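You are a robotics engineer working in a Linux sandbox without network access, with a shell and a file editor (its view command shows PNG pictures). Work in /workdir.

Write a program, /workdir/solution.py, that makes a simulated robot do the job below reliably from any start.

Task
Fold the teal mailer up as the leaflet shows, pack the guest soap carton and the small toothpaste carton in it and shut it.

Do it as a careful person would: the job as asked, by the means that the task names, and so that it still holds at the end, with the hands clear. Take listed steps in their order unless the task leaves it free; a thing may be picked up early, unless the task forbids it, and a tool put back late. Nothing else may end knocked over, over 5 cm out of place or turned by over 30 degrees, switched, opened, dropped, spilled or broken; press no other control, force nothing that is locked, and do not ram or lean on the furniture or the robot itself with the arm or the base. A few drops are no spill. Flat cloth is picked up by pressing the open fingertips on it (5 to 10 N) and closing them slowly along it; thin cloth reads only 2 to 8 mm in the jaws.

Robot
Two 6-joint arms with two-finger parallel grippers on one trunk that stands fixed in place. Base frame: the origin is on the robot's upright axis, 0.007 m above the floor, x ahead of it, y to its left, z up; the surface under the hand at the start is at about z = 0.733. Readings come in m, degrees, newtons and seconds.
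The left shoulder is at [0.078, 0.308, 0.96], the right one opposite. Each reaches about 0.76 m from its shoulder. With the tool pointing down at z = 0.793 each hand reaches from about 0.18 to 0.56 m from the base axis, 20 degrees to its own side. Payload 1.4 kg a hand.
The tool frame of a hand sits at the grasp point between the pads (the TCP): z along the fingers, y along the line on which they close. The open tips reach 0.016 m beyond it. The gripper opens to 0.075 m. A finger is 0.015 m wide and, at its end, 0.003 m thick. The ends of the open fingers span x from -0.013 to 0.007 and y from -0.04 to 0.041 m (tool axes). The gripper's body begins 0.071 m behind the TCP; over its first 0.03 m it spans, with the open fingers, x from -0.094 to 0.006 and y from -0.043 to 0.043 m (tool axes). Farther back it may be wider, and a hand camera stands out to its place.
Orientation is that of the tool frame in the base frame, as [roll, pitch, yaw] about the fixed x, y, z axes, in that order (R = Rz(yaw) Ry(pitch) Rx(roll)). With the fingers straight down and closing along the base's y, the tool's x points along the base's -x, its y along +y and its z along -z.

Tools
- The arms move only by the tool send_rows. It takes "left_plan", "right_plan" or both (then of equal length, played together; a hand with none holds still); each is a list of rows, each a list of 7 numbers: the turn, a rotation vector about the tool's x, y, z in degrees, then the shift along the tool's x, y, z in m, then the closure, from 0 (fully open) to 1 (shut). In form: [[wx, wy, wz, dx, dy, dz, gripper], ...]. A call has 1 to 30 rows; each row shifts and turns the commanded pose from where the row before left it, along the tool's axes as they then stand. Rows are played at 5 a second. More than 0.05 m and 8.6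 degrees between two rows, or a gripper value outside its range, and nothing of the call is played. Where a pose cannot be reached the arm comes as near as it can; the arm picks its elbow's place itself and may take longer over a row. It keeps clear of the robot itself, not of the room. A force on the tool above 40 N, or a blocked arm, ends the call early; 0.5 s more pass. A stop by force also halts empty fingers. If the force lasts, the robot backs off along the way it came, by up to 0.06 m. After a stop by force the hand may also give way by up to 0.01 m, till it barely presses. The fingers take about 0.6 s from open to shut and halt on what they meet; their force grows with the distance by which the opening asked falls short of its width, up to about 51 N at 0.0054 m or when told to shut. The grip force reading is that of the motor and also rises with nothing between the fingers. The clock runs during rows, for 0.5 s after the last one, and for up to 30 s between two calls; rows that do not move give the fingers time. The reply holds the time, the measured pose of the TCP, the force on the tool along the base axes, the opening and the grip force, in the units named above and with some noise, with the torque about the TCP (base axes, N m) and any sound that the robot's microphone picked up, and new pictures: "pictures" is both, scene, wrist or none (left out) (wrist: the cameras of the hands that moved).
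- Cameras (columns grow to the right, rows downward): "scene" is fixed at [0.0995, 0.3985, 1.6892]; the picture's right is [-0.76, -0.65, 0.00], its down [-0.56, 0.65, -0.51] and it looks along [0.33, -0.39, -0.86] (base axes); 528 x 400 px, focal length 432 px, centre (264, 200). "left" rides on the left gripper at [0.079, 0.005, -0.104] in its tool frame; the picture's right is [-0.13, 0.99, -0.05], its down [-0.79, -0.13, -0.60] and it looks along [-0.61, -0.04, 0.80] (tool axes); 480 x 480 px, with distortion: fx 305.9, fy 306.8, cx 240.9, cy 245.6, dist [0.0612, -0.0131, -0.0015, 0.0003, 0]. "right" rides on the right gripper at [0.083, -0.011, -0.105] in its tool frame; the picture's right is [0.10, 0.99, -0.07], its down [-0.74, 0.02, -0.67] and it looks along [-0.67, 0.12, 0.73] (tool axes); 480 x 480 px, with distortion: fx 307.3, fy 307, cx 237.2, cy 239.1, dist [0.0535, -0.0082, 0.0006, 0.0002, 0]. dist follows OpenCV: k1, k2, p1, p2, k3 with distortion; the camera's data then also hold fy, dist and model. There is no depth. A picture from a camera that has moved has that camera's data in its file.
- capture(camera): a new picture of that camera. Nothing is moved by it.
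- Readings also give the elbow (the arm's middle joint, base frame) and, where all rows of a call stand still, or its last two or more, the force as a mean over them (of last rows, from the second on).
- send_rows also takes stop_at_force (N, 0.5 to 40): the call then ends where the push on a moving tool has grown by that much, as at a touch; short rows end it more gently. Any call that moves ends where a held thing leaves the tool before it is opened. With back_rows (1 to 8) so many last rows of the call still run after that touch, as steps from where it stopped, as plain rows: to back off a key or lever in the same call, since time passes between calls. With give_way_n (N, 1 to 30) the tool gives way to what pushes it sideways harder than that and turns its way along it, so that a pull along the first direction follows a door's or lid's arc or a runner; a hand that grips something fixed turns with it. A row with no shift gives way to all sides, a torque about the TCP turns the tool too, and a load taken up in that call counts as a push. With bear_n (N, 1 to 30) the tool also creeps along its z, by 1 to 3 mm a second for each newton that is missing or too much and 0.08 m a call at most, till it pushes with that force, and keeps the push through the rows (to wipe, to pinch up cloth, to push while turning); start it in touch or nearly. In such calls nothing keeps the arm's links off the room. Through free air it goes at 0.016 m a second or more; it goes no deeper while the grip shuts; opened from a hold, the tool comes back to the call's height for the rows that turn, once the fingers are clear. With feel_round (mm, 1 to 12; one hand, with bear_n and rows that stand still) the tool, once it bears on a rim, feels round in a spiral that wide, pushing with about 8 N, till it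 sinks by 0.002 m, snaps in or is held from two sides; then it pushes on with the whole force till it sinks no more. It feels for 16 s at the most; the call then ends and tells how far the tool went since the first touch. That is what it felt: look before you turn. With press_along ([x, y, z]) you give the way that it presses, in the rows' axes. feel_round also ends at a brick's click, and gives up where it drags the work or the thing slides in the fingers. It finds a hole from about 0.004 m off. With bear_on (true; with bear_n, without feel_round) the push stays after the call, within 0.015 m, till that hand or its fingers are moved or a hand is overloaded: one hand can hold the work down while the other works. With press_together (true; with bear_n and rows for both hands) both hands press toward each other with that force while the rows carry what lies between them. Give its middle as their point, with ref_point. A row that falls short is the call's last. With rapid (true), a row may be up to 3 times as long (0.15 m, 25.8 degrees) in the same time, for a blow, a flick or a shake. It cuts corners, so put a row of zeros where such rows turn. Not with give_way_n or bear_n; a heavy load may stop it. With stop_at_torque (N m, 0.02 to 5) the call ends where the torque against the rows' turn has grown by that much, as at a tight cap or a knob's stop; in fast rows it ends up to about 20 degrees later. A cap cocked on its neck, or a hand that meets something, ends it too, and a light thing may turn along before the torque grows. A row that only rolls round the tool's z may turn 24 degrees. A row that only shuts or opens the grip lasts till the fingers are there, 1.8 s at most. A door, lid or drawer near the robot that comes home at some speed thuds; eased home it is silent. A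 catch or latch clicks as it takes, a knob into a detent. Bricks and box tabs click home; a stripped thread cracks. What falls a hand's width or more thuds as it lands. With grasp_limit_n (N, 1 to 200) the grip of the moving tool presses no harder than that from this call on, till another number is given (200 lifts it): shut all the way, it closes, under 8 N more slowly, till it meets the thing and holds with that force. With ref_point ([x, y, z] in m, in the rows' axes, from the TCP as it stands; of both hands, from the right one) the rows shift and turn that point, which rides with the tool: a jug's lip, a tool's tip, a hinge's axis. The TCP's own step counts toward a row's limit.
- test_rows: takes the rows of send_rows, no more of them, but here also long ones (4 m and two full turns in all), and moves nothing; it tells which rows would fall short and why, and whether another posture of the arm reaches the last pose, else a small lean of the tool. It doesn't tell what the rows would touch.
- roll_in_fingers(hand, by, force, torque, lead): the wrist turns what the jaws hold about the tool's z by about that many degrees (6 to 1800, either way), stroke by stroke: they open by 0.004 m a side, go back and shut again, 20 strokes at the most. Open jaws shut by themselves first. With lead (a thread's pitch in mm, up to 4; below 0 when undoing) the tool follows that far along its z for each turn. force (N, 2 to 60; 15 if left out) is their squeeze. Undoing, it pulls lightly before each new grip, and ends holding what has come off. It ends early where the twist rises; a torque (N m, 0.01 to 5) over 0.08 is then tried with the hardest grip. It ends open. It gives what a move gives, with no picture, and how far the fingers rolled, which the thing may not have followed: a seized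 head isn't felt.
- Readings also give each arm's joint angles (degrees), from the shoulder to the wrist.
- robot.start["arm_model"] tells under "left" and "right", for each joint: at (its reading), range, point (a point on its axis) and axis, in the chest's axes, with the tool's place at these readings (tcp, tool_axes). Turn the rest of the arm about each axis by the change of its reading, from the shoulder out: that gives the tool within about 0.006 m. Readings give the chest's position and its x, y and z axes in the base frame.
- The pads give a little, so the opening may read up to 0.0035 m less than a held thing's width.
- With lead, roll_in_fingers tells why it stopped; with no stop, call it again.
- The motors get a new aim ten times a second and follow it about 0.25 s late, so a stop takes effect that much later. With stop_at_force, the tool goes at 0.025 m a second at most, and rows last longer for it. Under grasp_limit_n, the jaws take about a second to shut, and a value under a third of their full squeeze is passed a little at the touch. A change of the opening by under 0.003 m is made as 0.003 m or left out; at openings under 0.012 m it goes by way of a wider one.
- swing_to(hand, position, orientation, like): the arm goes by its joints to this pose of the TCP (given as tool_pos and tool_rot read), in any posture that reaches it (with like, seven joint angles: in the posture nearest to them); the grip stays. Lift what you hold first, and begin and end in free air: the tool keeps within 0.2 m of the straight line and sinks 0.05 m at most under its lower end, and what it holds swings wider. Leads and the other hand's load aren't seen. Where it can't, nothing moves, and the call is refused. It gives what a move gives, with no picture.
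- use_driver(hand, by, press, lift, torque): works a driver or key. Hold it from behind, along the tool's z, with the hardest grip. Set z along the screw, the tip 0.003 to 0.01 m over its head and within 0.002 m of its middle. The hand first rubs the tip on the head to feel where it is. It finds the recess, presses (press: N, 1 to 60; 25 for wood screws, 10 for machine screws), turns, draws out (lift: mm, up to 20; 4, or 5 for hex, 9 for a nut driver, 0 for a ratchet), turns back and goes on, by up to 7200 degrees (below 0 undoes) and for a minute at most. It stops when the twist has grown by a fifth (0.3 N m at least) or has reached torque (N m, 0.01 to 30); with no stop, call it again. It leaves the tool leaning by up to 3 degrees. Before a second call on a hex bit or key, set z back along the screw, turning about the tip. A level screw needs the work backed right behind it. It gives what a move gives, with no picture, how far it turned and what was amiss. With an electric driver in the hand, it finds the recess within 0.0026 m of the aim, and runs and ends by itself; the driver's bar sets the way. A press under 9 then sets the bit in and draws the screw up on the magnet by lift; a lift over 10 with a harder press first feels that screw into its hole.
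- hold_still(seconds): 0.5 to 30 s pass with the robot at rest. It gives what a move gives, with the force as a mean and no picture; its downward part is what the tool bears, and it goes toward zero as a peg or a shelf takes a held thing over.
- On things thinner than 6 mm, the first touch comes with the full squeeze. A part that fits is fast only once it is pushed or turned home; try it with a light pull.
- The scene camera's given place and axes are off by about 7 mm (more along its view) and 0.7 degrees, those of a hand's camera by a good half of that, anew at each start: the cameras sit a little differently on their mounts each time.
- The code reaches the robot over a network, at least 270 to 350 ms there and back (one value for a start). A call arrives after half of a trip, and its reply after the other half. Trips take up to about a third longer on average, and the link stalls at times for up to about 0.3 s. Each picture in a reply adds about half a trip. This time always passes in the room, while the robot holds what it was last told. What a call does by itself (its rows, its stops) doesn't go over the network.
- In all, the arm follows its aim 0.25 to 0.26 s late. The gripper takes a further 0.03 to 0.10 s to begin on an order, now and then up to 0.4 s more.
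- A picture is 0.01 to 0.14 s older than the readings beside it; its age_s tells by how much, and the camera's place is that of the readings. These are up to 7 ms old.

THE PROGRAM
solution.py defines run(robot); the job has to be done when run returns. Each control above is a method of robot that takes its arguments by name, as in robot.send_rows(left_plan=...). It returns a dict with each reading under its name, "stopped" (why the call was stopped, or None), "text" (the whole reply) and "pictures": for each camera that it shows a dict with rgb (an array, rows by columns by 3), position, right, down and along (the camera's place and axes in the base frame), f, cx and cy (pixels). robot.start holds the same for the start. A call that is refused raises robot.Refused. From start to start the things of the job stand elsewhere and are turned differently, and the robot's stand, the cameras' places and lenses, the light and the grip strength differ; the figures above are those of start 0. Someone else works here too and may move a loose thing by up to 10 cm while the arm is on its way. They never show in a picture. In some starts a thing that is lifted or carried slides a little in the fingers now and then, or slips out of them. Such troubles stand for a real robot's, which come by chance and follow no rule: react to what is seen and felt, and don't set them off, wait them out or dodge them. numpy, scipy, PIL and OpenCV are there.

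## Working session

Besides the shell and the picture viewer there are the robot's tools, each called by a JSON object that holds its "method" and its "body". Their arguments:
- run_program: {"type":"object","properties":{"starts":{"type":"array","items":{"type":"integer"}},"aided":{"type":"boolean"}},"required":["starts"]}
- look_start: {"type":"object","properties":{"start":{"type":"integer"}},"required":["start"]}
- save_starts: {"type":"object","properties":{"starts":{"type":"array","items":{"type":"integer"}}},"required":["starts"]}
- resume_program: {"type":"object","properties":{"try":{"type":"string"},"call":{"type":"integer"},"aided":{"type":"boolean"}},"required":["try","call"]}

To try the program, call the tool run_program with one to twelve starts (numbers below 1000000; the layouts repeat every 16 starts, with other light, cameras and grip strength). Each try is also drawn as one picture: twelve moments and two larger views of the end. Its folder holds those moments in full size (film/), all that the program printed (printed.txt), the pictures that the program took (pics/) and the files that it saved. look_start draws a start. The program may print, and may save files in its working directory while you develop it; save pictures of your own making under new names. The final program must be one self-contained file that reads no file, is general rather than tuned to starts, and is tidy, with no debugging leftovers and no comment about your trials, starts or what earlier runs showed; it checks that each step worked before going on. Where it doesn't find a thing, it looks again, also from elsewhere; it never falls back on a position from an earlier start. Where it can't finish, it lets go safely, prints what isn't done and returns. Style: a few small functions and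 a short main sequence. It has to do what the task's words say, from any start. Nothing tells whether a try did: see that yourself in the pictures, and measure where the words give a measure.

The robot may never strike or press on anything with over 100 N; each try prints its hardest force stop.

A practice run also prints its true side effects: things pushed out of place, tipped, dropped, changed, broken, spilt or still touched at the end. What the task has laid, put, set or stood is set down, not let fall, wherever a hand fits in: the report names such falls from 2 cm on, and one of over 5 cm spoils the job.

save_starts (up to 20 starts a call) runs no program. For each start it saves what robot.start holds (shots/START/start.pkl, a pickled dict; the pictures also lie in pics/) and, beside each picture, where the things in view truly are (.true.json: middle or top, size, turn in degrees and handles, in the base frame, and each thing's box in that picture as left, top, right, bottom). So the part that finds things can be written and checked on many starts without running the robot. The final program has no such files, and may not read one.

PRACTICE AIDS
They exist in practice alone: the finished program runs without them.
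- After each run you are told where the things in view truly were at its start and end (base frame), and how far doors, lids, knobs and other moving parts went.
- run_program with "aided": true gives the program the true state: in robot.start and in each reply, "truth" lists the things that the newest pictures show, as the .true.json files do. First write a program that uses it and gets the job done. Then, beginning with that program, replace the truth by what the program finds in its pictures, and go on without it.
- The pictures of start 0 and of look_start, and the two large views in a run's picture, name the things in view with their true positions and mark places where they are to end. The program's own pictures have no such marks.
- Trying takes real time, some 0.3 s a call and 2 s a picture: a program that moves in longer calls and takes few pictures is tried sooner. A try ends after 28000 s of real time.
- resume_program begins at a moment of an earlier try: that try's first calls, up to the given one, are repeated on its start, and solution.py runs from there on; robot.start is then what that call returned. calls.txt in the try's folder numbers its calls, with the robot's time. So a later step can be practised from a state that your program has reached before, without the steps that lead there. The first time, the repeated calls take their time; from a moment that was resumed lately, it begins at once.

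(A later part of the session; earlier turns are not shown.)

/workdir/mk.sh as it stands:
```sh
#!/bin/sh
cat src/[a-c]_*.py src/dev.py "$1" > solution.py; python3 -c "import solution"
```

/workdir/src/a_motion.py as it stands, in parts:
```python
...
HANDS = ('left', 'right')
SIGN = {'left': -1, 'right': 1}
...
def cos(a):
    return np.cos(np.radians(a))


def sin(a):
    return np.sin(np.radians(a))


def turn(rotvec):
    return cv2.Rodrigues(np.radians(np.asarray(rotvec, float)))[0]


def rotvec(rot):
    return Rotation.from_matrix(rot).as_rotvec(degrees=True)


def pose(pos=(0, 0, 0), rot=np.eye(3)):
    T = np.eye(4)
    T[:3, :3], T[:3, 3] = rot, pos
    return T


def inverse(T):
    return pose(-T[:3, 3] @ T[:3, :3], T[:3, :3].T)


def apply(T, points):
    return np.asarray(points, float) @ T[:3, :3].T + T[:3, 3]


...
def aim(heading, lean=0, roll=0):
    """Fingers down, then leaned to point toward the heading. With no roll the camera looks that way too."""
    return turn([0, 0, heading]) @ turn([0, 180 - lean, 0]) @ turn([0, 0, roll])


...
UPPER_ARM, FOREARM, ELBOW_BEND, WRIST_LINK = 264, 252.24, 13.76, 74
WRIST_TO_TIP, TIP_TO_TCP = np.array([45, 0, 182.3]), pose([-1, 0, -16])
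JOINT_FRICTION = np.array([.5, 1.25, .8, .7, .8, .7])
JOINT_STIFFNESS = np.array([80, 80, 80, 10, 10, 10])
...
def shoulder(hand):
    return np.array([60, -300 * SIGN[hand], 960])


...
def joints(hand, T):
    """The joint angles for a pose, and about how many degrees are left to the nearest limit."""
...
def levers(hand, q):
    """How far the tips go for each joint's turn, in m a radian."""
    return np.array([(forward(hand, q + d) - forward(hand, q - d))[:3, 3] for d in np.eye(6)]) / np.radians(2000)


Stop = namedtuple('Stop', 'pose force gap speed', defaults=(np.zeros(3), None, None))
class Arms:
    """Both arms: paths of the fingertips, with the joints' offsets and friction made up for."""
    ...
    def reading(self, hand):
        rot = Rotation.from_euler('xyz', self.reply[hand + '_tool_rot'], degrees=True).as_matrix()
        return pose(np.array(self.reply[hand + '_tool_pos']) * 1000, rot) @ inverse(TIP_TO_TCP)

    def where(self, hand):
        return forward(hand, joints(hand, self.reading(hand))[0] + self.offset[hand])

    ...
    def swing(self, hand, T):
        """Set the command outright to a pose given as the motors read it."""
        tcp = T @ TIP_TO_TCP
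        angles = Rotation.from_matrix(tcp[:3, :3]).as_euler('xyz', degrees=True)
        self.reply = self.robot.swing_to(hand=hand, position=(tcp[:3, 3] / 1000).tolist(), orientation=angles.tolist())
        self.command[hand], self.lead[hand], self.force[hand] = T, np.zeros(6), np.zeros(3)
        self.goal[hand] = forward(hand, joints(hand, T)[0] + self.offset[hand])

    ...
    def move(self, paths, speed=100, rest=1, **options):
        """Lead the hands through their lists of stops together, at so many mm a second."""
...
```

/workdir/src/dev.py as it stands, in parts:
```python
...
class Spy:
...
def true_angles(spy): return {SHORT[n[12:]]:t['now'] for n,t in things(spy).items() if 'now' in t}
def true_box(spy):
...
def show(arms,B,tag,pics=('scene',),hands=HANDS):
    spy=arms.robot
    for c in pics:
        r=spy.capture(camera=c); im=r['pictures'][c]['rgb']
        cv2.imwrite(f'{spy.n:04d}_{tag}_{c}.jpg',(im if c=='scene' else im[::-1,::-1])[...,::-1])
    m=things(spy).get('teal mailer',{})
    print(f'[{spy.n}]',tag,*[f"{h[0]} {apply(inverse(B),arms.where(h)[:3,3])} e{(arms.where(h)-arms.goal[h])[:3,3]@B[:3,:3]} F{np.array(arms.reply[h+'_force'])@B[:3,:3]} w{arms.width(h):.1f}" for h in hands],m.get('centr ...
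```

View /workdir/v/a.png

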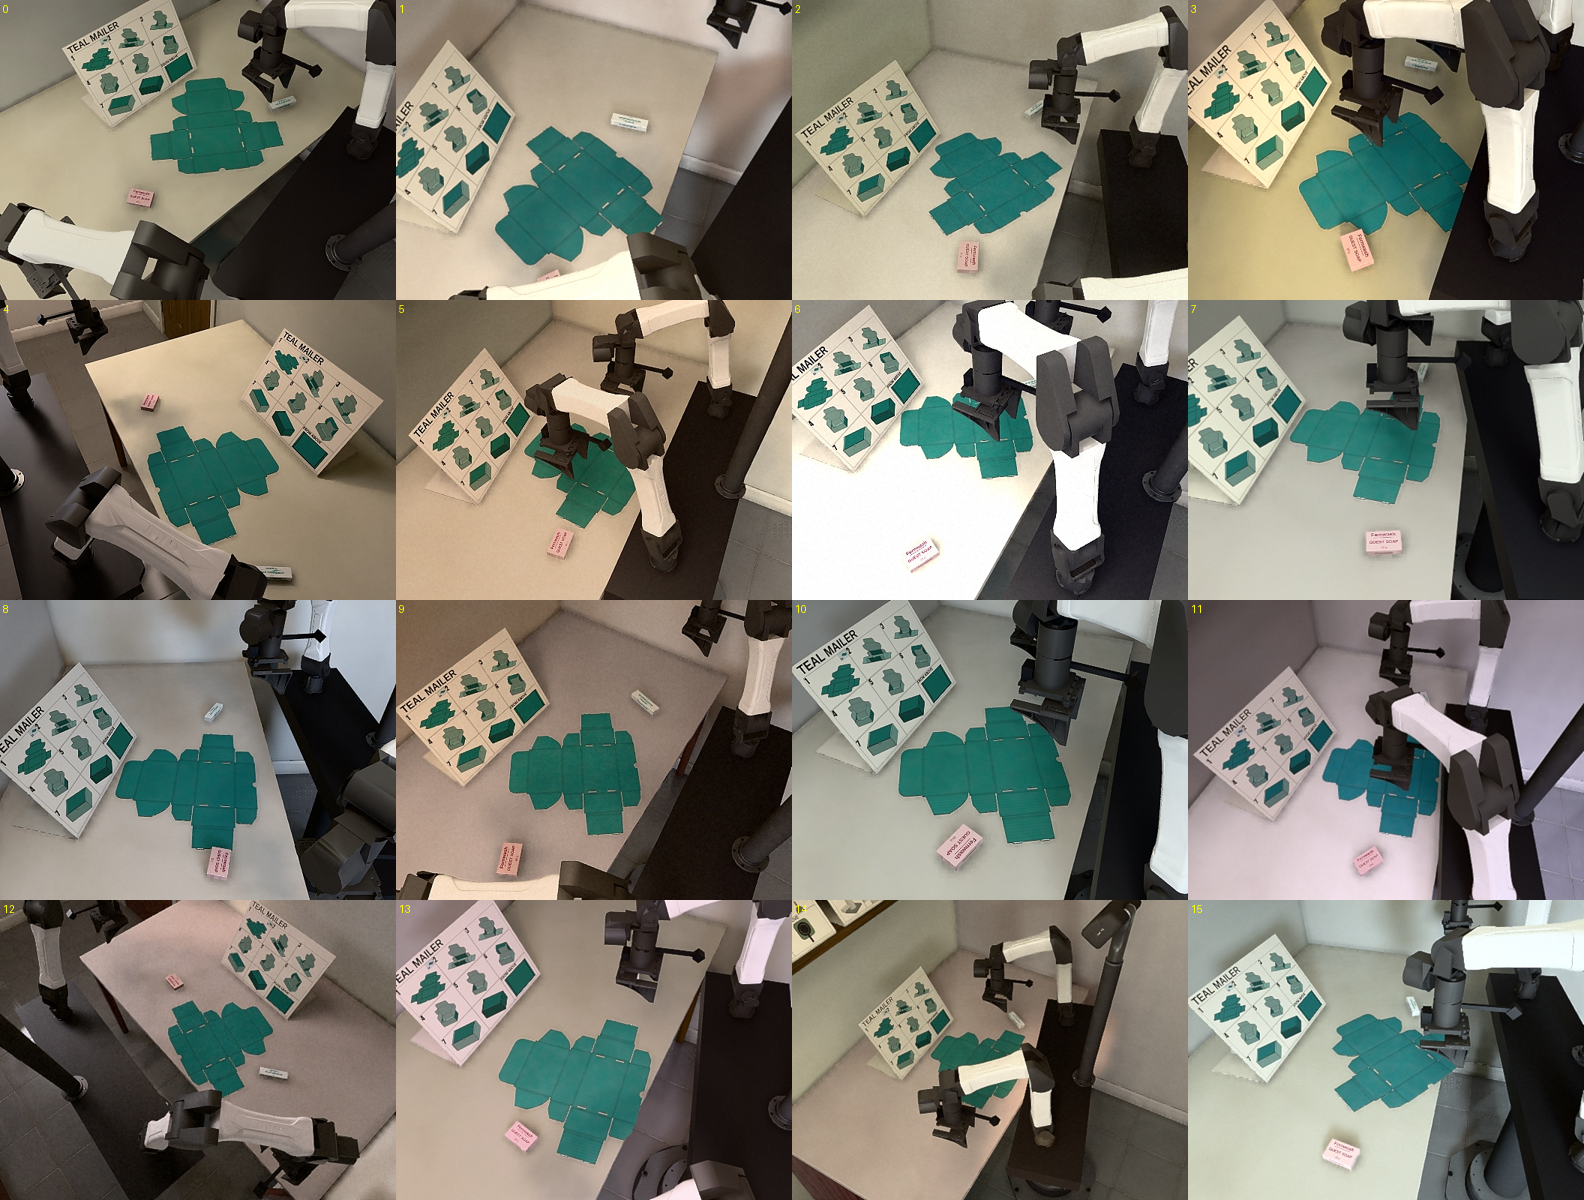

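```bash
cd /workdir; cat >> src/dev.py <<'E'
def felt(arms,h):
    q=joints(h,arms.reading(h))[0]; d=joints(h,arms.command[h])[0]-q-arms.lead[h]*JOINT_FRICTION
    w=1/(JOINT_FRICTION*JOINT_STIFFNESS)
    return np.linalg.lstsq(levers(h,q)*w[:,None],np.radians(d)*JOINT_STIFFNESS*w,rcond=None)[0]
E
cat > e4.py <<'E'
def run(robot):
    arms=Arms(Spy(robot)); spy=arms.robot
    arms.offset={'left':np.array([-0.9,-1.2,2.1,-2.5,-2.2,-1.8]),'right':np.array([-0.3,-0.9,1.3,-1.3,-0.2,1.1])}
    B=pose([405,-54.3,738.2],turn([0,0,-95.4]))
    for h in HANDS: arms.swing(h,arms.reading(h))
    P=lambda p,R,f=(0,0,0),gap=None,v=None:Stop(B@pose(p,R),B[:3,:3]@f,gap,v)
    G=40
    F=lambda p,hd,lean,roll,f=(0,0,0),v=None:Stop(B@pose(p,aim(hd,lean,roll))@pose([0,G/2*np.sign(roll),0]),B[:3,:3]@f,G,v)
    def rep(t,roll):
        print(spy.n,t,apply(inverse(B),(arms.where('right')@pose([0,-G/2*np.sign(roll),0]))[:3,3]),felt(arms,'right')@B[:3,:3],*[f'{k}={v}' for k,v in true_angles(spy).items() if abs(v)>1.5],(inverse(B)@true_box(spy))[:3,3])
    RL=aim(0,40)
    H=lambda f:[P([-60,15,4],RL,[-f[0]*.6,-f[1]*.6,-22])]
    arms.move({'left':[P([-60,15,60],RL,gap=60),P([-60,15,4],RL,v=50)]+H([0,0]),'right':[F([150,-100,80],120,10,0)]}); show(arms,B,'hold',(),['left'])
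    X=60
    for N,lean in((12,8),(12,2),(16,5)):
        B=true_box(spy) if spy.n>8 else B
        arms.move({'right':[F([X,-124,60],90,lean,-90),F([X,-124,10],90,lean,-90)]}); show(arms,B,'f',('scene',),[])
        arms.move({'right':[F([X,-123,-5],90,lean,-90,v=20)]}); rep('down',-90)
        arms.move({'right':[F([X,-116,-5],90,lean,-90,[0,N,0])],'left':H([0,N])}); rep('push',-90)
        for a in(0,4,8,14,20,30,45):
            f=[0,N*cos(a),-N*sin(a)+2]
            arms.move({'right':[F([X,-56.6-59*cos(a),59*sin(a)],90,lean,-90,f)],'left':H(f)},speed=5 if a<5 else 15); rep(a,-90)
            if a>10 and true_angles(spy)['front']<2: break
        arms.move({'right':[F([X,-125,60],90,lean,-90)],'left':H([0,0])},speed=40); rep('rel',-90)
        if true_angles(spy)['front']>10: break
    show(arms,B,'f',('scene',),[])
    for top in(70,90,110,125,140):
        a0=true_angles(spy)['front']
        E=lambda a,v=None:F([X,-56.6-63*cos(a),max(63*sin(a)-18,3)],90,10,-90,v=v) if a<90 else F([X,-58-45*cos(a),45*sin(a)],90,10,-90,v=v)
        arms.move({'right':[E(a0-25)]+[E(a,40) for a in np.linspace(a0,top,8)]}); rep(top,-90)
        arms.move({'right':[E(a,40) for a in np.linspace(top,top-60,5)]}); rep('rel',-90)
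        spy.hold_still(seconds=5); rep('5s',-90)
    spy.hold_still(seconds=20); rep('20s',-90)
    show(arms,B,'f',('scene',),[])
E
./mk.sh e4.py
```

```text
(no output)
```

{"method": "run_program", "body": {"starts": [13], "aided": true}}

```text
start 13: the program crashed; ended at 39 s after 18 calls; force stops 1, the hardest at 40 N; side effects: gift box is still touched; gift box front is still touched; picture: runs/014_start13/film.png
truly, at the start (base frame, m): teal mailer middle [0.405, -0.054, 0.738], turned -95.0 degrees; guest soap carton middle [0.573, 0.145, 0.746], turned 154.0 degrees; teal mailer inside top [0.409, -0.055, 0.74], turned -95.0 degrees; small toothpaste carton middle [0.376, -0.484, 0.746], turned -82.0 degrees; teal mailer right inner wall middle [0.387, -0.248, 0.738], turned to 0.0 degrees (shut 90.0, open 0.0); teal mailer right front ear middle [0.308, -0.161, 0.738], turned to -0.0 degrees (shut 90.0, open 0.0); teal mailer right wall top middle [0.39, -0.214, 0.738], turned to 0.0 degrees (shut 90.0, open 0.0); teal mailer right outer wall middle [0.393, -0.179, 0.738], turned to -0.0 degrees (shut 90.0, open 0.0); teal mailer right back ear middle [0.48, -0.177, 0.738], turned to 0.0 degrees (shut 90.0, open 0.0); teal mailer front wall middle [0.317, -0.046, 0.738], turned to 0.0 degrees (shut 90.0, open 0.0); teal mailer back wall middle [0.493, -0.063, 0.738], turned to -0.0 degrees (shut 90.0, open 0.0); teal mailer right lid wing middle [0.569, -0.175, 0.738], turned to 0.0 degrees (shut 90.0, open 0.0); teal mailer left front ear middle [0.329, 0.068, 0.738], turned to -0.0 degrees (shut 90.0, open 0.0); teal mailer lid middle [0.579, -0.071, 0.738], turned to -0.0 degrees (shut 90.0, open 0.0); teal mailer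 left inner wall middle [0.423, 0.139, 0.738], turned to 0.0 degrees (shut 90.0, open 0.0); teal mailer left outer wall middle [0.416, 0.07, 0.738], turned to -0.0 degrees (shut 90.0, open 0.0)
truly, at the end (base frame, m): teal mailer middle [0.413, -0.055, 0.738], turned -90.0 degrees; guest soap carton middle [0.573, 0.145, 0.746], turned 154.0 degrees; teal mailer inside top [0.417, -0.055, 0.74], turned -90.0 degrees; small toothpaste carton middle [0.376, -0.484, 0.746], turned -82.0 degrees; teal mailer left outer wall middle [0.414, 0.07, 0.739], turned to 0.0 degrees (shut 90.0, open 0.0); teal mailer right front ear middle [0.326, -0.17, 0.739], turned to 0.0 degrees (shut 90.0, open 0.0); teal mailer front wall middle [0.325, -0.055, 0.738], turned to -0.0 degrees (shut 90.0, open 0.0); teal mailer left back ear middle [0.501, 0.059, 0.739], turned to 0.0 degrees (shut 90.0, open 0.0); teal mailer left wall top middle [0.414, 0.104, 0.739], turned to -0.0 degrees (shut 90.0, open 0.0); teal mailer back wall middle [0.501, -0.056, 0.738], turned to -0.0 degrees (shut 90.0, open 0.0); teal mailer left front ear middle [0.327, 0.06, 0.739], turned to 0.0 degrees (shut 90.0, open 0.0); teal mailer right outer wall middle [0.412, -0.18, 0.739], turned to 0.0 degrees (shut 90.0, open 0.0); teal mailer left inner wall middle [0.414, 0.139, 0.739], turned to -0.0 degrees (shut 90.0, open 0.0); teal mailer right wall top middle [0.412, -0.215, 0.739], turned to 0.0 degrees (shut 90.0, open 0.0); teal mailer left lid wing middle [0.589, 0.049, 0.739], turned to 0.0 degrees (shut 90.0, open 0.0); teal mailer right inner wall middle [0.412, -0.25, 0.739], turned to 0.0 degrees (shut 90.0, open 0.0)
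truly, parts that move: teal mailer right inner wall turns from 90 (shut) to 0 (open) degrees: 0 at the start, 0 to 0 on the way, 0 at the end; teal mailer right front ear turns from 90 (shut) to 0 (open) degrees: -0 at the start, -0 to -0 on the way, 0 at the end; teal mailer right wall top turns from 90 (shut) to 0 (open) degrees: 0 at the start, 0 to 0 on the way, 0 at the end; teal mailer right outer wall turns from 90 (shut) to 0 (open) degrees: -0 at the start, -0 to -0 on the way, 0 at the end; teal mailer right back ear turns from 90 (shut) to 0 (open) degrees: 0 at the start, 0 to 0 on the way, 0 at the end; teal mailer front wall turns from 90 (shut) to 0 (open) degrees: 0 at the start, 0 to 7.8 on the way, -0 at the end; teal mailer back wall turns from 90 (shut) to 0 (open) degrees: -0 at the start, -0 to -0 on the way, -0 at the end; teal mailer right lid wing turns from 90 (shut) to 0 (open) degrees: 0 at the start, 0 to 0 on the way, 0 at the end
[4] hold l [-64.3   5.7  -0.9] e[-4.3 -9.3 -4.9] F[-1.7 -0.7 25.6] w60.0 [0.405, -0.054, 0.738] -95.0 0 
[6] f [0.405, -0.054, 0.738] -95.0 0 
7 down [  62.9 -125.7    0.6] [-0.1  1.2 -3.9] [ 0.1 -0.2 -0.2]
8 push [  62.3 -113.2    1.2] [-0.4 12.8 -5.4] [ 0.1  0.2 -0.2]
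9 0 [  67.8 -105.6    2.7] [-1.7 10.2  2.1] [0.8 4.9 0.2]
10 4 [  68.1 -105.2    3.9] [-1.8  9.6  2.8] front=1.6 [0.8 5.3 0.2]
11 8 [  68.8 -104.5    7.6] [-1.9  9.1  3. ] front=5.2 [1.2 5.7 0.2]
12 14 [  69.1 -104.    10.6] [-1.9  8.3  3.6] front=7.8 [1.1 5.9 0.2]
13 20 [ 58.1 -68.4  25.2] [-2.   2.6  3.1] [1.1 5.9 0.2]
14 rel [  59.9 -120.8   62.4] [-0.1 -0.1 -3.6] [1.2 5.7 0.2]
[16] f [0.411, -0.056, 0.738] -92.0 0 
17 down [  62.1 -125.9    1.1] [ 0.   1.  -3.4] [ 0.   0.  -0.4]
   [18] TEXT ['stops so far: 1, the hardest at 40 N', 'stopped in row 4 (left hand): the force on the tool passed its limit at 40 N (the readings are from after the stop); the commanded pose is now the measured one'] stopped in row 4 (left hand): the force on the tool passed its limit at 40 N (the readings are from after the stop); the commanded pose is now the measured one
Traceback (most recent call last):
  File "solution.py", line 243, in run
    arms.move({'right':[F([X,-116,-5],90,lean,-90,[0,N,0])],'left':H([0,N])}); rep('push',-90)
    ~~~~~~~~~^^^^^^^^^^^^^^^^^^^^^^^^^^^^^^^^^^^^^^^^^^^^^^^^^^^^^^^^^^^^^^^^
  File "solution.py", line 177, in move
    self.play({h: r + [[0.] * 6 + r[-1][6:]] * rest for h, r in rows.items()}, **options)
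    ~~~~~~~~~^^^^^^^^^^^^^^^^^^^^^^^^^^^^^^^^^^^^^^^^^^^^^^^^^^^^^^^^^^^^^^^^^^^^^^^^^^^^
  File "solution.py", line 163, in play
    raise Trouble(f"a move ended early: {self.reply['stopped']}")
<run_path>.Trouble: a move ended early: stopped in row 4 (left hand): the force on the tool passed its limit at 40 N (the readings are from after the stop); the commanded pose is now the measured one
```

```bash
cd /workdir; cat > e4.py <<'E'
def run(robot):
    arms=Arms(Spy(robot)); spy=arms.robot
    arms.offset={'left':np.array([-0.9,-1.2,2.1,-2.5,-2.2,-1.8]),'right':np.array([-0.3,-0.9,1.3,-1.3,-0.2,1.1])}
    B=pose([405,-54.3,738.2],turn([0,0,-95.4]))
    for h in HANDS: arms.swing(h,arms.reading(h))
    P=lambda p,R,f=(0,0,0),gap=None,v=None:Stop(B@pose(p,R),B[:3,:3]@f,gap,v)
    G=0
    F=lambda p,hd,lean,roll,f=(0,0,0),v=None,G=40:Stop(B@pose(p,aim(hd,lean,roll))@pose([0,G/2*np.sign(roll),0]),B[:3,:3]@f,G,v)
    def rep(t,roll=-90):
        print(spy.n,t,apply(inverse(B),(arms.where('right')@pose([0,-arms.gap['right']/2*np.sign(roll),0]))[:3,3]),felt(arms,'right')@B[:3,:3],*[f'{k}={v}' for k,v in true_angles(spy).items() if abs(v)>1.5],(inverse(B)@true_box(spy))[:3,3])
    RL=aim(0,40)
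    H=lambda x,y:[P([x,y,30],RL,gap=30),P([x,y,-3],RL,v=40),P([x,y,-1],RL,[0,0,-20])]
    arms.move({'left':[P([-20,85,80],RL,gap=30)]+H(0,80),'right':[F([150,-100,80],120,10,0)]}); show(arms,B,'hold',(),['left'])
    X=25; N=6; lean=8
    K=lambda p,lean,f=(0,0,0),v=None:F(p,90,lean,-90,f,v,20)
    arms.move({'right':[F([X,-124,60],90,lean,-90),F([X,-124,10],90,lean,-90)]}); show(arms,B,'f',('scene',),[])
    arms.move({'right':[F([X,-123,-5],90,lean,-90,v=20)]}); rep('down')
    arms.move({'right':[F([X,-116,-5],90,lean,-90,[0,N,0])]}); rep('push')
    for a in(0,3,6,10,15,20,25,30,36):
        f=[0,N*cos(a),-N*sin(a)+2]
        arms.move({'right':[F([X,56.6-171*cos(a),171*sin(a)],90,lean-a/2,-90,f)]},speed=5 if a<5 else 20); rep(a)
    show(arms,B,'f',('scene',),[])
    arms.move({'right':[F([X,-125,100],90,0,-90)]},speed=40); rep('rel')
    show(arms,B,'f',('scene',),[])
E
./mk.sh e4.py
```

```text
(no output)
```

{"method": "run_program", "body": {"starts": [13], "aided": true}}

```text
start 13: the program crashed; ended at 17 s after 5 calls; force stops 0; side effects: gift box back is still touched; picture: runs/015_start13/film.png
truly, at the start (base frame, m): teal mailer middle [0.405, -0.054, 0.738], turned -95.0 degrees; guest soap carton middle [0.573, 0.145, 0.746], turned 154.0 degrees; teal mailer inside top [0.409, -0.055, 0.74], turned -95.0 degrees; small toothpaste carton middle [0.376, -0.484, 0.746], turned -82.0 degrees; teal mailer right inner wall middle [0.387, -0.248, 0.738], turned to 0.0 degrees (shut 90.0, open 0.0); teal mailer right front ear middle [0.308, -0.161, 0.738], turned to -0.0 degrees (shut 90.0, open 0.0); teal mailer right wall top middle [0.39, -0.214, 0.738], turned to 0.0 degrees (shut 90.0, open 0.0); teal mailer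 right outer wall middle [0.393, -0.179, 0.738], turned to -0.0 degrees (shut 90.0, open 0.0); teal mailer right back ear middle [0.48, -0.177, 0.738], turned to 0.0 degrees (shut 90.0, open 0.0); teal mailer front wall middle [0.317, -0.046, 0.738], turned to 0.0 degrees (shut 90.0, open 0.0); teal mailer back wall middle [0.493, -0.063, 0.738], turned to -0.0 degrees (shut 90.0, open 0.0); teal mailer right lid wing middle [0.569, -0.175, 0.738], turned to 0.0 degrees (shut 90.0, open 0.0); teal mailer left front ear middle [0.329, 0.068, 0.738], turned to -0.0 degrees (shut 90.0, open 0.0); teal mailer lid middle [0.579, -0.071, 0.738], turned to -0.0 degrees (shut 90.0, open 0.0); teal mailer left inner wall middle [0.423, 0.139, 0.738], turned to 0.0 degrees (shut 90.0, open 0.0); teal mailer left outer wall middle [0.416, 0.07, 0.738], turned to -0.0 degrees (shut 90.0, open 0.0)
truly, at the end (base frame, m): teal mailer middle [0.405, -0.055, 0.739], turned -95.0 degrees; guest soap carton middle [0.573, 0.145, 0.746], turned 154.0 degrees; teal mailer inside top [0.409, -0.055, 0.74], turned -95.0 degrees; small toothpaste carton middle [0.376, -0.484, 0.746], turned -82.0 degrees; teal mailer back wall middle [0.493, -0.063, 0.738], turned to -0.0 degrees (shut 90.0, open 0.0); teal mailer front wall middle [0.318, -0.047, 0.739], turned to -0.0 degrees (shut 90.0, open 0.0); teal mailer lid middle [0.579, -0.071, 0.738], turned to 0.0 degrees (shut 90.0, open 0.0); teal mailer left back ear middle [0.502, 0.052, 0.739], turned to 0.0 degrees (shut 90.0, open 0.0); teal mailer right front ear middle [0.308, -0.161, 0.739], turned to 0.0 degrees (shut 90.0, open 0.0); teal mailer right back ear middle [0.481, -0.177, 0.739], turned to 0.0 degrees (shut 90.0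, open 0.0); teal mailer left lid wing middle [0.589, 0.034, 0.738], turned to 0.0 degrees (shut 90.0, open 0.0); teal mailer left outer wall middle [0.417, 0.07, 0.739], turned to 0.0 degrees (shut 90.0, open 0.0); teal mailer right lid wing middle [0.569, -0.176, 0.738], turned to 0.0 degrees (shut 90.0, open 0.0); teal mailer right outer wall middle [0.393, -0.179, 0.739], turned to 0.0 degrees (shut 90.0, open 0.0); teal mailer left front ear middle [0.33, 0.068, 0.739], turned to 0.0 degrees (shut 90.0, open 0.0); teal mailer left wall top middle [0.42, 0.104, 0.739], turned to -0.0 degrees (shut 90.0, open 0.0)
truly, parts that move: teal mailer right inner wall turns from 90 (shut) to 0 (open) degrees: 0 at the start, 0 to 0 on the way, -0 at the end; teal mailer right front ear turns from 90 (shut) to 0 (open) degrees: -0 at the start, -0 to -0 on the way, 0 at the end; teal mailer right wall top turns from 90 (shut) to 0 (open) degrees: 0 at the start, 0 to 0 on the way, -0 at the end; teal mailer right outer wall turns from 90 (shut) to 0 (open) degrees: -0 at the start, -0 to -0 on the way, 0 at the end; teal mailer right back ear turns from 90 (shut) to 0 (open) degrees: 0 at the start, 0 to 0 on the way, 0 at the end; teal mailer front wall turns from 90 (shut) to 0 (open) degrees: 0 at the start, 0 to 0 on the way, -0 at the end; teal mailer back wall turns from 90 (shut) to 0 (open) degrees: -0 at the start, -0 to -0 on the way, -0 at the end; teal mailer right lid wing turns from 90 (shut) to 0 (open) degrees: 0 at the start, 0 to 0 on the way, 0 at the end
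[4] hold l [-3.8 73.9  0.9] e[-3.8 -6.1  1.9] F[ 0.6  1.3 18.8] w29.0 [0.405, -0.055, 0.739] -95.0 0 
   [5] TEXT ['right hand out of reach, approached as far as the arm can: row 16 (row 16: the arm would meet the other arm; short by 0.004 m and 2.0 degrees)'] None
Traceback (most recent call last):
  File "solution.py", line 240, in run
    arms.move({'right':[F([X,-124,60],90,lean,-90),F([X,-124,10],90,lean,-90)]}); show(arms,B,'f',('scene',),[])
    ~~~~~~~~~^^^^^^^^^^^^^^^^^^^^^^^^^^^^^^^^^^^^^^^^^^^^^^^^^^^^^^^^^^^^^^^^^^^
  File "solution.py", line 177, in move
    self.play({h: r + [[0.] * 6 + r[-1][6:]] * rest for h, r in rows.items()}, **options)
    ~~~~~~~~~^^^^^^^^^^^^^^^^^^^^^^^^^^^^^^^^^^^^^^^^^^^^^^^^^^^^^^^^^^^^^^^^^^^^^^^^^^^^
  File "solution.py", line 163, in play
    raise Trouble(f"a move ended early: {self.reply['stopped']}")
<run_path>.Trouble: a move ended early: None
```

```bash
cd /workdir; ls runs/015_start13 runs/015_start13/film; cat runs/015_start13/calls.txt | cut -c1-200
```

```text
runs/015_start13:
calls.txt
film
film.png
pics
printed.txt
solution.py

runs/015_start13/film:
00_0s.png
01_0s.png
02_9s.png
03_9s.png
04_9s.png
05_9s.png
06_16s.png
07_16s.png
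08_16s.png
09_16s.png
10_17s.png
11_17s.png
1 0.9 s swing_to
2 2.0 s swing_to
3 8.9 s send_rows
4 12.4 s send_rows
5 16.5 s send_rows
```

View /workdir/runs/015_start13/film.png

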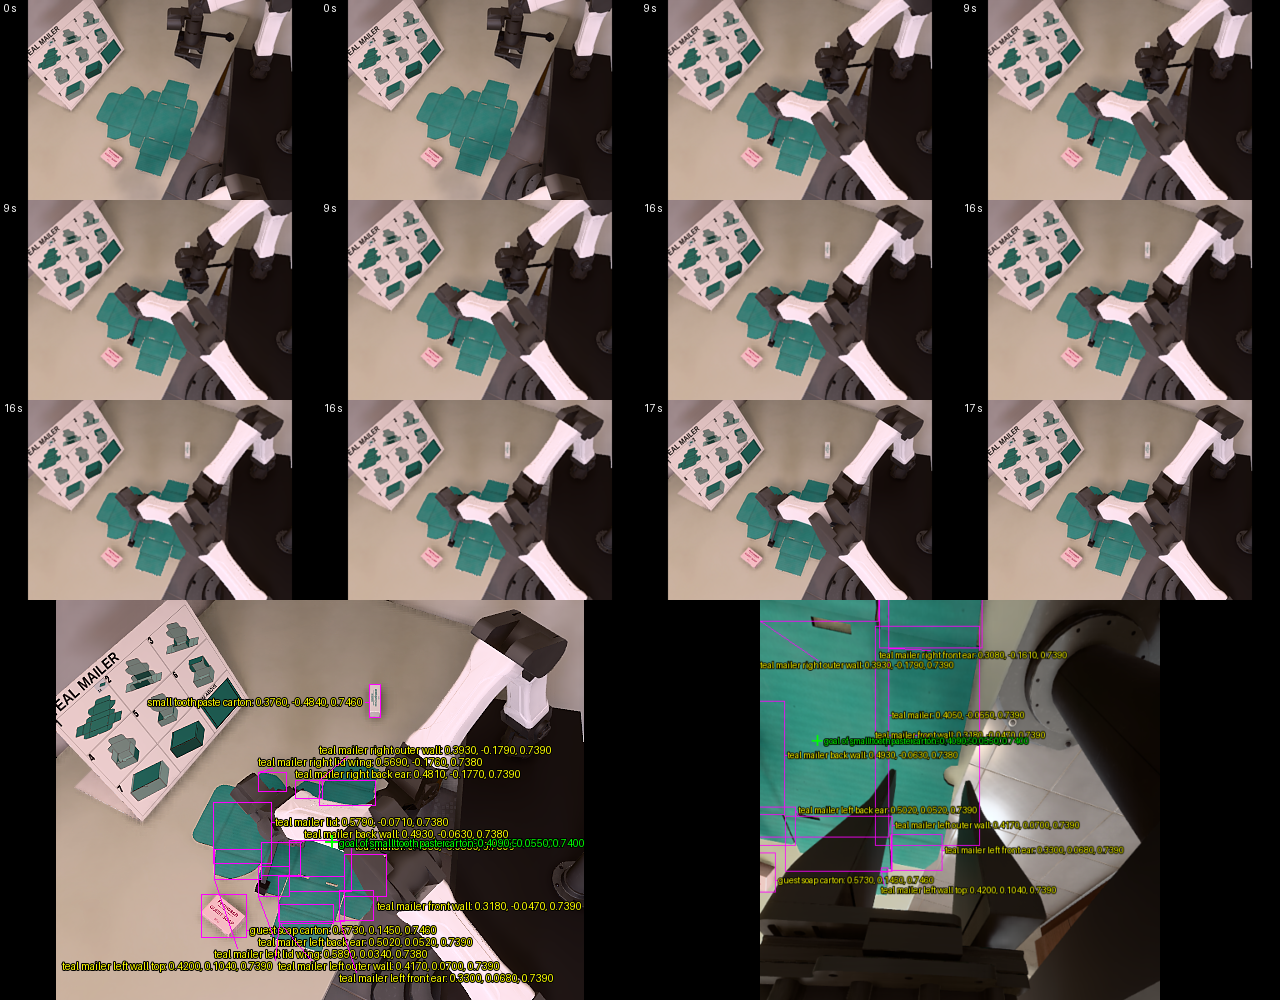

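```bash
cd /workdir; cat > e5.py <<'E'
def run(robot):
    arms=Arms(robot)
    H={'left':pose([380,230,850],aim(0)),'right':pose([380,-230,850],aim(0))}
    for h in HANDS: arms.swing(h,H[h])
    rng=np.random.default_rng(0); out=[]; t0=time.time()
    def rows(h,Ts):
        r=[];c=H[h]
        for T in Ts:
            s=inverse(c@TIP_TO_TCP)@T@TIP_TO_TCP; c=T
            r.append([*rotvec(s[:3,:3]).tolist(),*(s[:3,3]/1000).tolist(),.8])
        return r
    while len(out)<420 and time.time()-t0<800:
        P={}; body=len(out)%4==3
        for h in HANDS:
            s=SIGN[h]
            if body:
                R=aim(rng.uniform(-40,130)*s,rng.uniform(0,60),rng.uniform(-180,180)); p=np.array([rng.uniform(100,200),-s*rng.uniform(-50,200),rng.uniform(735,850)])
                P[h]=[pose(p+[d,0,0],R) for d in np.linspace(220,0,23)] if (len(out)//4)%2==(h=='left') else [H[h]@pose([0,-s*150,0])]*23
            else:
                R=aim(90*s+rng.uniform(-90,90),rng.uniform(-10,55),rng.uniform(-180,180)); p=np.array([rng.uniform(290,500),s*rng.uniform(-10,40),rng.uniform(730,830)])
                P[h]=[pose(p-[0,s*d,0],R) for d in np.linspace(176,0,23)]
        if min(joints(h,P[h][i])[1] for h in HANDS for i in(0,11,16))<3: continue
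        try: r=robot.test_rows(**{h+'_plan':rows(h,P[h]) for h in HANDS})
        except robot.Refused as e: print(e); continue
        out.append((P,r['text']))
        if len(out)<5: print(r['text'][:500],time.time()-t0)
    pickle.dump(out,open('self.pkl','wb')); print(len(out),time.time()-t0)
E
./mk.sh e5.py
```

```text
(no output)
```

{"method": "run_program", "body": {"starts": [13], "aided": true}}

```text
start 13: the program ran to its end; ended at 162 s after 422 calls; force stops 0; side effects: none; picture: runs/016_start13/film.png
truly, at the start (base frame, m): teal mailer middle [0.405, -0.054, 0.738], turned -95.0 degrees; guest soap carton middle [0.573, 0.145, 0.746], turned 154.0 degrees; teal mailer inside top [0.409, -0.055, 0.74], turned -95.0 degrees; small toothpaste carton middle [0.376, -0.484, 0.746], turned -82.0 degrees; teal mailer right inner wall middle [0.387, -0.248, 0.738], turned to 0.0 degrees (shut 90.0, open 0.0); teal mailer right front ear middle [0.308, -0.161, 0.738], turned to -0.0 degrees (shut 90.0, open 0.0); teal mailer right wall top middle [0.39, -0.214, 0.738], turned to 0.0 degrees (shut 90.0, open 0.0); teal mailer right outer wall middle [0.393, -0.179, 0.738], turned to -0.0 degrees (shut 90.0, open 0.0); teal mailer right back ear middle [0.48, -0.177, 0.738], turned to 0.0 degrees (shut 90.0, open 0.0); teal mailer front wall middle [0.317, -0.046, 0.738], turned to 0.0 degrees (shut 90.0, open 0.0); teal mailer back wall middle [0.493, -0.063, 0.738], turned to -0.0 degrees (shut 90.0, open 0.0); teal mailer right lid wing middle [0.569, -0.175, 0.738], turned to 0.0 degrees (shut 90.0, open 0.0); teal mailer left front ear middle [0.329, 0.068, 0.738], turned to -0.0 degrees (shut 90.0, open 0.0);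 teal mailer lid middle [0.579, -0.071, 0.738], turned to -0.0 degrees (shut 90.0, open 0.0); teal mailer left inner wall middle [0.423, 0.139, 0.738], turned to 0.0 degrees (shut 90.0, open 0.0); teal mailer left outer wall middle [0.416, 0.07, 0.738], turned to -0.0 degrees (shut 90.0, open 0.0)
truly, at the end (base frame, m): teal mailer middle [0.405, -0.054, 0.738], turned -95.0 degrees; guest soap carton middle [0.573, 0.145, 0.746], turned 154.0 degrees; teal mailer inside top [0.409, -0.055, 0.74], turned -95.0 degrees; small toothpaste carton middle [0.376, -0.484, 0.746], turned -82.0 degrees; teal mailer right inner wall middle [0.387, -0.248, 0.738], turned to 0.0 degrees (shut 90.0, open 0.0); teal mailer right wall top middle [0.39, -0.214, 0.738], turned to 0.0 degrees (shut 90.0, open 0.0); teal mailer right outer wall middle [0.393, -0.179, 0.738], turned to -0.0 degrees (shut 90.0, open 0.0); teal mailer right front ear middle [0.308, -0.161, 0.738], turned to -0.0 degrees (shut 90.0, open 0.0); teal mailer left inner wall middle [0.423, 0.139, 0.738], turned to 0.0 degrees (shut 90.0, open 0.0); teal mailer right back ear middle [0.48, -0.177, 0.738], turned to 0.0 degrees (shut 90.0, open 0.0); teal mailer left wall top middle [0.42, 0.105, 0.738], turned to 0.0 degrees (shut 90.0, open 0.0); teal mailer left outer wall middle [0.416, 0.07, 0.738], turned to -0.0 degrees (shut 90.0, open 0.0); teal mailer front wall middle [0.317, -0.046, 0.738], turned to 0.0 degrees (shut 90.0, open 0.0); teal mailer right lid wing middle [0.569, -0.175, 0.738], turned to 0.0 degrees (shut 90.0, open 0.0); teal mailer back wall middle [0.493, -0.063, 0.738], turned to -0.0 degrees (shut 90.0, open 0.0); teal mailer left back ear middle [0.502, 0.052, 0.738], turned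 to 0.0 degrees (shut 90.0, open 0.0)
truly, parts that move: teal mailer right inner wall turns from 90 (shut) to 0 (open) degrees: 0 at the start, 0 to 0 on the way, 0 at the end; teal mailer right front ear turns from 90 (shut) to 0 (open) degrees: -0 at the start, -0 to -0 on the way, -0 at the end; teal mailer right wall top turns from 90 (shut) to 0 (open) degrees: 0 at the start, 0 to 0 on the way, 0 at the end; teal mailer right outer wall turns from 90 (shut) to 0 (open) degrees: -0 at the start, -0 to -0 on the way, -0 at the end; teal mailer right back ear turns from 90 (shut) to 0 (open) degrees: 0 at the start, 0 to 0 on the way, 0 at the end; teal mailer front wall turns from 90 (shut) to 0 (open) degrees: 0 at the start, 0 to 0 on the way, 0 at the end; teal mailer back wall turns from 90 (shut) to 0 (open) degrees: -0 at the start, -0 to -0 on the way, -0 at the end; teal mailer right lid wing turns from 90 (shut) to 0 (open) degrees: 0 at the start, 0 to 0 on the way, 0 at the end
every row is in reach 0.3456752300262451
every row is in reach 0.5850396156311035
every row is in reach 0.8360414505004883
right hand would fall short: row 17, 18, 19, 20, 21, 22, 23 (row 17: the arm would meet the robot's body; short by 0.01 m and 0.0 degrees; no clear posture reaches the last pose from here) 1.1583137512207031
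420 129.81337785720825
```

```bash
cd /workdir; cat > t5.py <<'E'
import pickle,re,sys,collections
sys.path.insert(0,'src')
from a_motion import *
np.set_printoptions(precision=0,suppress=True,linewidth=200)
D=pickle.load(open('runs/016_start13/self.pkl','rb'))
def skel(h,T):
    q=joints(h,T)[0]; d=np.array([cos(q[0]),sin(q[0]),0]); z=np.array([0,0,1.])
    p=[shoulder(h)+20*d]
    for L,a in zip((UPPER_ARM,FOREARM,WRIST_LINK),(q[1],q[1]+q[2]-ELBOW_BEND,q[1]+q[2]+q[3])): p.append(p[-1]+L*(sin(a)*d+cos(a)*z))
    return np.array(p+[apply(T,[-45,0,-87]),T[:3,3]])
S=[];C=collections.Counter()
for P,t in D:
    m=[(int(a),b,h) for h,a,b in re.findall(r'(left|right) hand would fall short[^(]*\(row (\d+): ([^;]*);',t)]
    if not m: S.append((P,24,None,None)); continue
    i,why,h=min(m); C[why[:50]]+=1; S.append((P,i,why,h))
def segd(A,B):
    t=np.linspace(0,1,21)[:,None]
    a=np.array([p+(q-p)*t for p,q in zip(A,A[1:])]); b=np.array([p+(q-p)*t for p,q in zip(B,B[1:])])
    return np.linalg.norm(a[:,None,:,None]-b[None,:,None,:],axis=-1).min((2,3))
if __name__=='__main__':
  print(C); n=0
  for P,i,why,h in S:
    if why and 'other arm' in why and i>1 and n<40:
        n+=1; d=segd(*[skel(k,P[k][i-1]) for k in HANDS]); print(h[0],i,*np.unravel_index(d.argmin(),d.shape),round(d.min()),end=' | ')
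  print()
  for P,i,why,h in S:
    if why and 'body' in why and i>1 and n<65:
        n+=1; print(h[0],i,*skel(h,P[h][i-1])[2:],apply(P[h][i-1],[80,0,-121]))
E
python3 t5.py
```

```text
Counter({"the arm would meet the robot's body": 115, 'the arm would meet the other arm': 85, "the arm can't take that pose from this posture": 10, 'joint 4 at its end (1 is at the shoulder)': 9, 'joint 6 at its end (1 is at the shoulder)': 4})
l 17 3 4 73 | l 20 4 4 44 | l 14 4 4 71 | l 18 4 4 39 | l 18 4 4 113 | r 13 4 4 106 | l 16 3 4 97 | l 14 3 3 129 | l 20 4 4 48 | l 9 3 3 101 | l 16 4 4 52 | l 17 4 4 83 | l 23 4 4 43 | r 18 3 3 100 | l 20 4 4 4 | l 21 4 4 36 | l 17 4 3 107 | l 22 4 4 69 | l 14 4 4 114 | l 23 3 4 56 | r 13 1 2 111 | l 21 4 4 86 | l 19 4 3 122 | l 21 4 4 3 | l 13 4 3 170 | l 13 1 1 140 | l 17 3 4 118 | l 18 4 4 91 | l 23 4 4 47 | l 14 4 4 103 | r 10 3 3 116 | l 15 3 4 99 | l 14 4 3 155 | l 15 4 4 98 | l 10 4 3 140 | r 22 4 3 95 | l 17 4 4 43 | l 21 4 4 60 | l 23 4 4 10 | l 14 4 3 108 | 
r 17 [ 248. -179. 1011.] [ 248. -179.  937.] [ 228. -149.  848.] [ 219. -162.  752.] [ 261. -273.  835.]
l 6 [226.  77. 987.] [242.  55. 919.] [279.  40. 832.] [281.  52. 735.] [176. 115. 812.]
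r 20 [ 291. -262.  969.] [ 288. -263.  895.] [ 273. -196.  828.] [ 221. -156.  756.] [ 171. -276.  820.]
l 12 [ 201.  144. 1022.] [211. 134. 949.] [233. 129. 857.] [236. 166. 766.] [177. 245. 872.]
r 12 [ 190. -178. 1039.] [ 203. -166.  967.] [ 225. -155.  875.] [ 252. -191.  788.] [ 237. -282.  899.]
l 2 [181. 146. 970.] [214. 104. 919.] [282.  76. 859.] [319.  62. 768.] [186. 119. 784.]
r 6 [153. -77. 968.] [150. -85. 894.] [ 219. -121.  840.] [ 279. -193.  812.] [ 186. -217.  920.]
l 14 [ 245.  147. 1000.] [249. 144. 926.] [234. 116. 836.] [193. 125. 747.] [163. 223. 850.]
r 9 [242.  38. 997.] [245.  42. 923.] [302.  17. 851.] [322.   5. 756.] [193.  58. 794.]
l 12 [169.  -8. 974.] [171. -12. 900.] [214.  -1. 816.] [281.  40. 756.] [273.  84. 895.]
r 11 [ 171. -200. 1015.] [ 195. -178.  948.] [ 229. -153.  863.] [ 291. -163.  787.] [ 302. -253.  900.]
r 2 [ 196. -187. 1006.] [ 229. -160.  945.] [ 285. -144.  869.] [ 307. -154.  775.] [ 187. -217.  825.]
l 10 [218.  -8. 992.] [226. -23. 920.] [233. -45. 827.] [277. -42. 740.] [338.  26. 853.]
r 13 [248. -75. 982.] [265. -54. 913.] [292. -32. 824.] [281.  16. 740.] [184.  36. 845.]
l 22 [ 191.  -10. 1103.] [ 194.  -18. 1029.] [207. -25. 935.] [202.  10. 844.] [157.  93. 954.]
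r 10 [ 240. -113.  984.] [265. -88. 919.] [303. -61. 836.] [299. -48. 739.] [182. -99. 808.]
l 12 [ 171.  160. 1003.] [207. 116. 956.] [254.  59. 896.] [273.  25. 806.] [173. 129. 822.]
r 12 [ 266.   -5. 1011.] [273.   4. 938.] [303.  -1. 848.] [292. -24. 753.] [184. -52. 846.]
l 16 [ 177.  151. 1108.] [ 186.  140. 1036.] [201. 127. 942.] [172. 130. 849.] [ 79. 170. 952.]
r 17 [ 134.  -29. 1005.] [137. -19. 931.] [206. -29. 866.] [257. -81. 801.] [ 148. -145.  872.]
l 15 [220. 273. 948.] [231. 271. 875.] [232. 207. 804.] [209. 121. 764.] [166. 150. 900.]
r 15 [ 165. -173. 1058.] [ 179. -156.  987.] [ 223. -159.  903.] [ 229. -183.  808.] [ 110. -219.  883.]
l 5 [204. -17. 991.] [208. -26. 917.] [279.  -2. 858.] [317.  49. 784.] [180.  74. 824.]
r 15 [ 299. -297.  939.] [ 270. -297.  871.] [ 239. -244.  798.] [ 228. -159.  751.] [ 300. -161.  877.]
l 14 [ 228.   37. 1048.] [229.  35. 974.] [234.  36. 879.] [223.  79. 791.] [189. 153. 912.]
```

```bash
cd /workdir; cat > t6.py <<'E'
from t5 import *
from scipy.optimize import least_squares
X=[];Y=[]
for P,i,why,h in S:
    if P['left'][0] is P['left'][1] or P['right'][0] is P['right'][1]: continue
    if why and 'other' in why: X.append([P[k][i-1] for k in HANDS]);Y.append(-1)
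    if i>1: X.append([P[k][i-2] for k in HANDS]);Y.append(1)
X=np.array(X);Y=np.array(Y); K=np.array([[skel(h,T) for h,T in zip(HANDS,x)] for x in X])
H0=np.array([[80,0,-121,30],[20,0,-140,20],[-5,0,-15,20],[-20,0,-45,35],[-15,0,-90,45],[-70,0,-90,45],[-45,0,-135,45],[-45,0,-182,50]],float)
def sph(v,T,k):
    H=v[:32].reshape(-1,4); c=np.einsum('nij,sj->nsi',T[:,:3,:3],H[:,:3])+T[:,None,:3,3]
    t=np.linspace(0,1,8)[None,:,None]
    c=np.concatenate([c,k[:,1,None]+(k[:,2]-k[:,1])[:,None]*t,(k[:,2]+k[:,3])[:,None]/2],1)
    return c,np.r_[H[:,3],[v[32]]*7,v[33],v[34]]
def clr(v):
    a,r=sph(v,X[:,0],K[:,0]); b,_=sph(v,X[:,1],K[:,1])
    return (np.linalg.norm(a[:,:,None]-b[:,None],axis=-1)-r[:,None]-r).reshape(len(X),-1)
v0=np.r_[H0.ravel(),45,50,45]
o=least_squares(lambda v:np.r_[np.maximum(0,4-clr(v).min(1)*Y),(v-v0)*.15],v0,loss='soft_l1',f_scale=5); v=o.x
print(v[:32].reshape(-1,4),v[32:]); c=clr(v); e=c.min(1)*Y
print([(round(e[i]),int(Y[i]),*map(int,divmod(c[i].argmin(),17))) for i in np.argsort(e)[:25]])
# body
Xb=[];Yb=[];Hb=[]
for P,i,why,h in S:
    if why and 'body' in why and i>1: Xb.append(P[h][i-1]);Yb.append(-1);Hb.append(h)
    if i>1:
        for k in HANDS: Xb.append(P[k][i-2]);Yb.append(1);Hb.append(k)
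Xb=np.array(Xb);Yb=np.array(Yb);Kb=np.array([skel(h,T) for h,T in zip(Hb,Xb)])
def cb(w):
    u=v.copy(); u[3:32:4]=w[6:14]; c,r=sph(u,Xb,Kb)
    d=np.linalg.norm(np.maximum(0,np.stack([c[...,0]-w[0],abs(c[...,1])-w[1],w[2]-c[...,2],c[...,2]-w[3]],-1)),axis=-1)
    return np.minimum(d,np.hypot(c[...,0]-w[4],c[...,1])-w[5])-r
w0=np.r_[135,350,800,900,0,100,v[3:32:4]]
o=least_squares(lambda w:np.r_[np.maximum(0,3-cb(w).min(1)*Yb),(w-w0)*.05],w0,loss='soft_l1',f_scale=5);w=o.x; print(w); c=cb(w); e=c.min(1)*Yb
print([(round(e[i]),int(Yb[i]),int(c[i].argmin())) for i in np.argsort(e)[:25]])
E
python3 t6.py
```

```text
[[ 126.  -40. -105.   20.]
 [  27.  -24. -102.    8.]
 [  23.   20.  -14.   11.]
 [ -35.  -19.  -37.   12.]
 [ -18.   16.  -96.    6.]
 [-152.   -1.  -71.   25.]
 [ -75.   73. -140.    9.]
 [ -63.  -46. -165.   15.]] [-54. -19.  -4.]
[(-62, -1, 5, 1), (-49, -1, 5, 2), (-43, -1, 7, 5), (-41, -1, 3, 5), (-37, -1, 0, 5), (-30, -1, 7, 0), (-24, -1, 3, 3), (-22, -1, 2, 2), (-20, -1, 6, 1), (-19, 1, 5, 0), (-19, 1, 0, 0), (-18, -1, 5, 0), (-18, -1, 5, 1), (-18, -1, 5, 0), (-17, -1, 5, 2), (-17, -1, 5, 7), (-16, -1, 7, 6), (-15, -1, 5, 6), (-15, 1, 5, 5), (-14, -1, 3, 2), (-14, -1, 4, 5), (-14, -1, 5, 7), (-14, -1, 4, 3), (-13, -1, 0, 0), (-13, -1, 5, 1)]
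[282. 350. 752. 947.  26. 113. -57. -10. -23.  -5.  -0. -21. -19. -12.]
[(-2, -1, 4), (-1, -1, 4), (-1, -1, 4), (0, -1, 4), (0, -1, 4), (0, -1, 4), (0, -1, 4), (0, -1, 4), (0, -1, 4), (0, -1, 4), (0, -1, 4), (0, -1, 4), (0, -1, 4), (0, -1, 4), (0, -1, 4), (0, -1, 4), (0, -1, 4), (0, -1, 4), (0, -1, 4), (0, -1, 4), (0, -1, 4), (0, -1, 4), (0, -1, 4), (0, -1, 4), (0, -1, 4)]
```

```bash
cd /workdir; cat > t7.py <<'E'
from t5 import *
n=0
for (P,t),(_,i,why,h) in zip(D,S):
    if why is None and t!='every row is in reach' and n<5: print(t[:300]); n+=1
print(sum(why is None and t!='every row is in reach' for (P,t),(_,i,why,h) in zip(D,S)))
n=0
for (P,t),(_,i,why,h) in zip(D,S):
    if why and 'other' in why and n<5: print(t[:500]); n+=1
print(sorted(round(segd(*[skel(k,P[k][22]) for k in HANDS]).min()) for P,i,why,h in S if why is None))
E
python3 t7.py
```

```text
0
left hand would fall short: row 17 (row 17: the arm would meet the other arm; short by 0.003 m and 0.0 degrees; another posture of the arm reaches the last pose)
left hand would fall short: row 20 (row 20: the arm would meet the other arm; short by 0.004 m and 0.0 degrees; another posture of the arm reaches the last pose)
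left hand would fall short: row 14, 15, 16 (row 14: the arm would meet the other arm; short by 0.006 m and 0.0 degrees; another posture of the arm reaches the last pose)
right hand would fall short: row 15, 16 (row 15: the arm would meet the other arm; short by 0.008 m and 0.0 degrees; another posture of the arm reaches the last pose)
left hand would fall short: row 18, 19, 20 (row 18: the arm would meet the other arm; short by 0.005 m and 0.0 degrees; another posture of the arm reaches the last pose)
right hand would fall short: row 19, 20 (row 19: the arm would meet the other arm; short by 0.008 m and 0.0 degrees; another posture of the arm reaches the last pose)
left hand would fall short: row 18 (row 18: the arm would meet the other arm; short by 0.003 m and 0.0 degrees; another posture of the arm reaches the last pose)
[1, 2, 2, 2, 3, 4, 4, 5, 5, 5, 5, 6, 6, 7, 7, 8, 9, 9, 11, 11, 12, 14, 14, 14, 14, 14, 14, 15, 15, 16, 16, 16, 17, 18, 18, 18, 18, 18, 18, 19, 20, 20, 20, 20, 21, 22, 24, 25, 25, 26, 27, 27, 27, 27, 28, 29, 29, 29, 29, 30, 30, 31, 32, 33, 35, 36, 36, 38, 39, 39, 40, 41, 41, 41, 41, 42, 42, 42, 43, 43, 44, 44, 45, 45, 45, 47, 47, 47, 48, 48, 48, 50, 50, 51, 51, 51, 52, 53, 53, 53, 54, 54, 54, 55, 55, 56, 56, 56, 56, 57, 57, 59, 60, 62, 63, 63, 63, 64, 64, 65, 66, 67, 67, 68, 68, 69, 69, 70, 71, 72, 72, 74, 75, 75, 75, 76, 77, 80, 80, 81, 81, 82, 82, 83, 83, 84, 84, 84, 85, 86, 86, 88, 89, 91, 92, 92, 92, 93, 95, 96, 96, 98, 98, 100, 100, 101, 101, 102, 104, 106, 107, 111, 111, 113, 113, 114, 115, 116, 116, 116, 118, 118, 118, 125, 127, 131, 132, 136, 142, 142, 153, 154, 157, 159, 168, 344, 488]
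```

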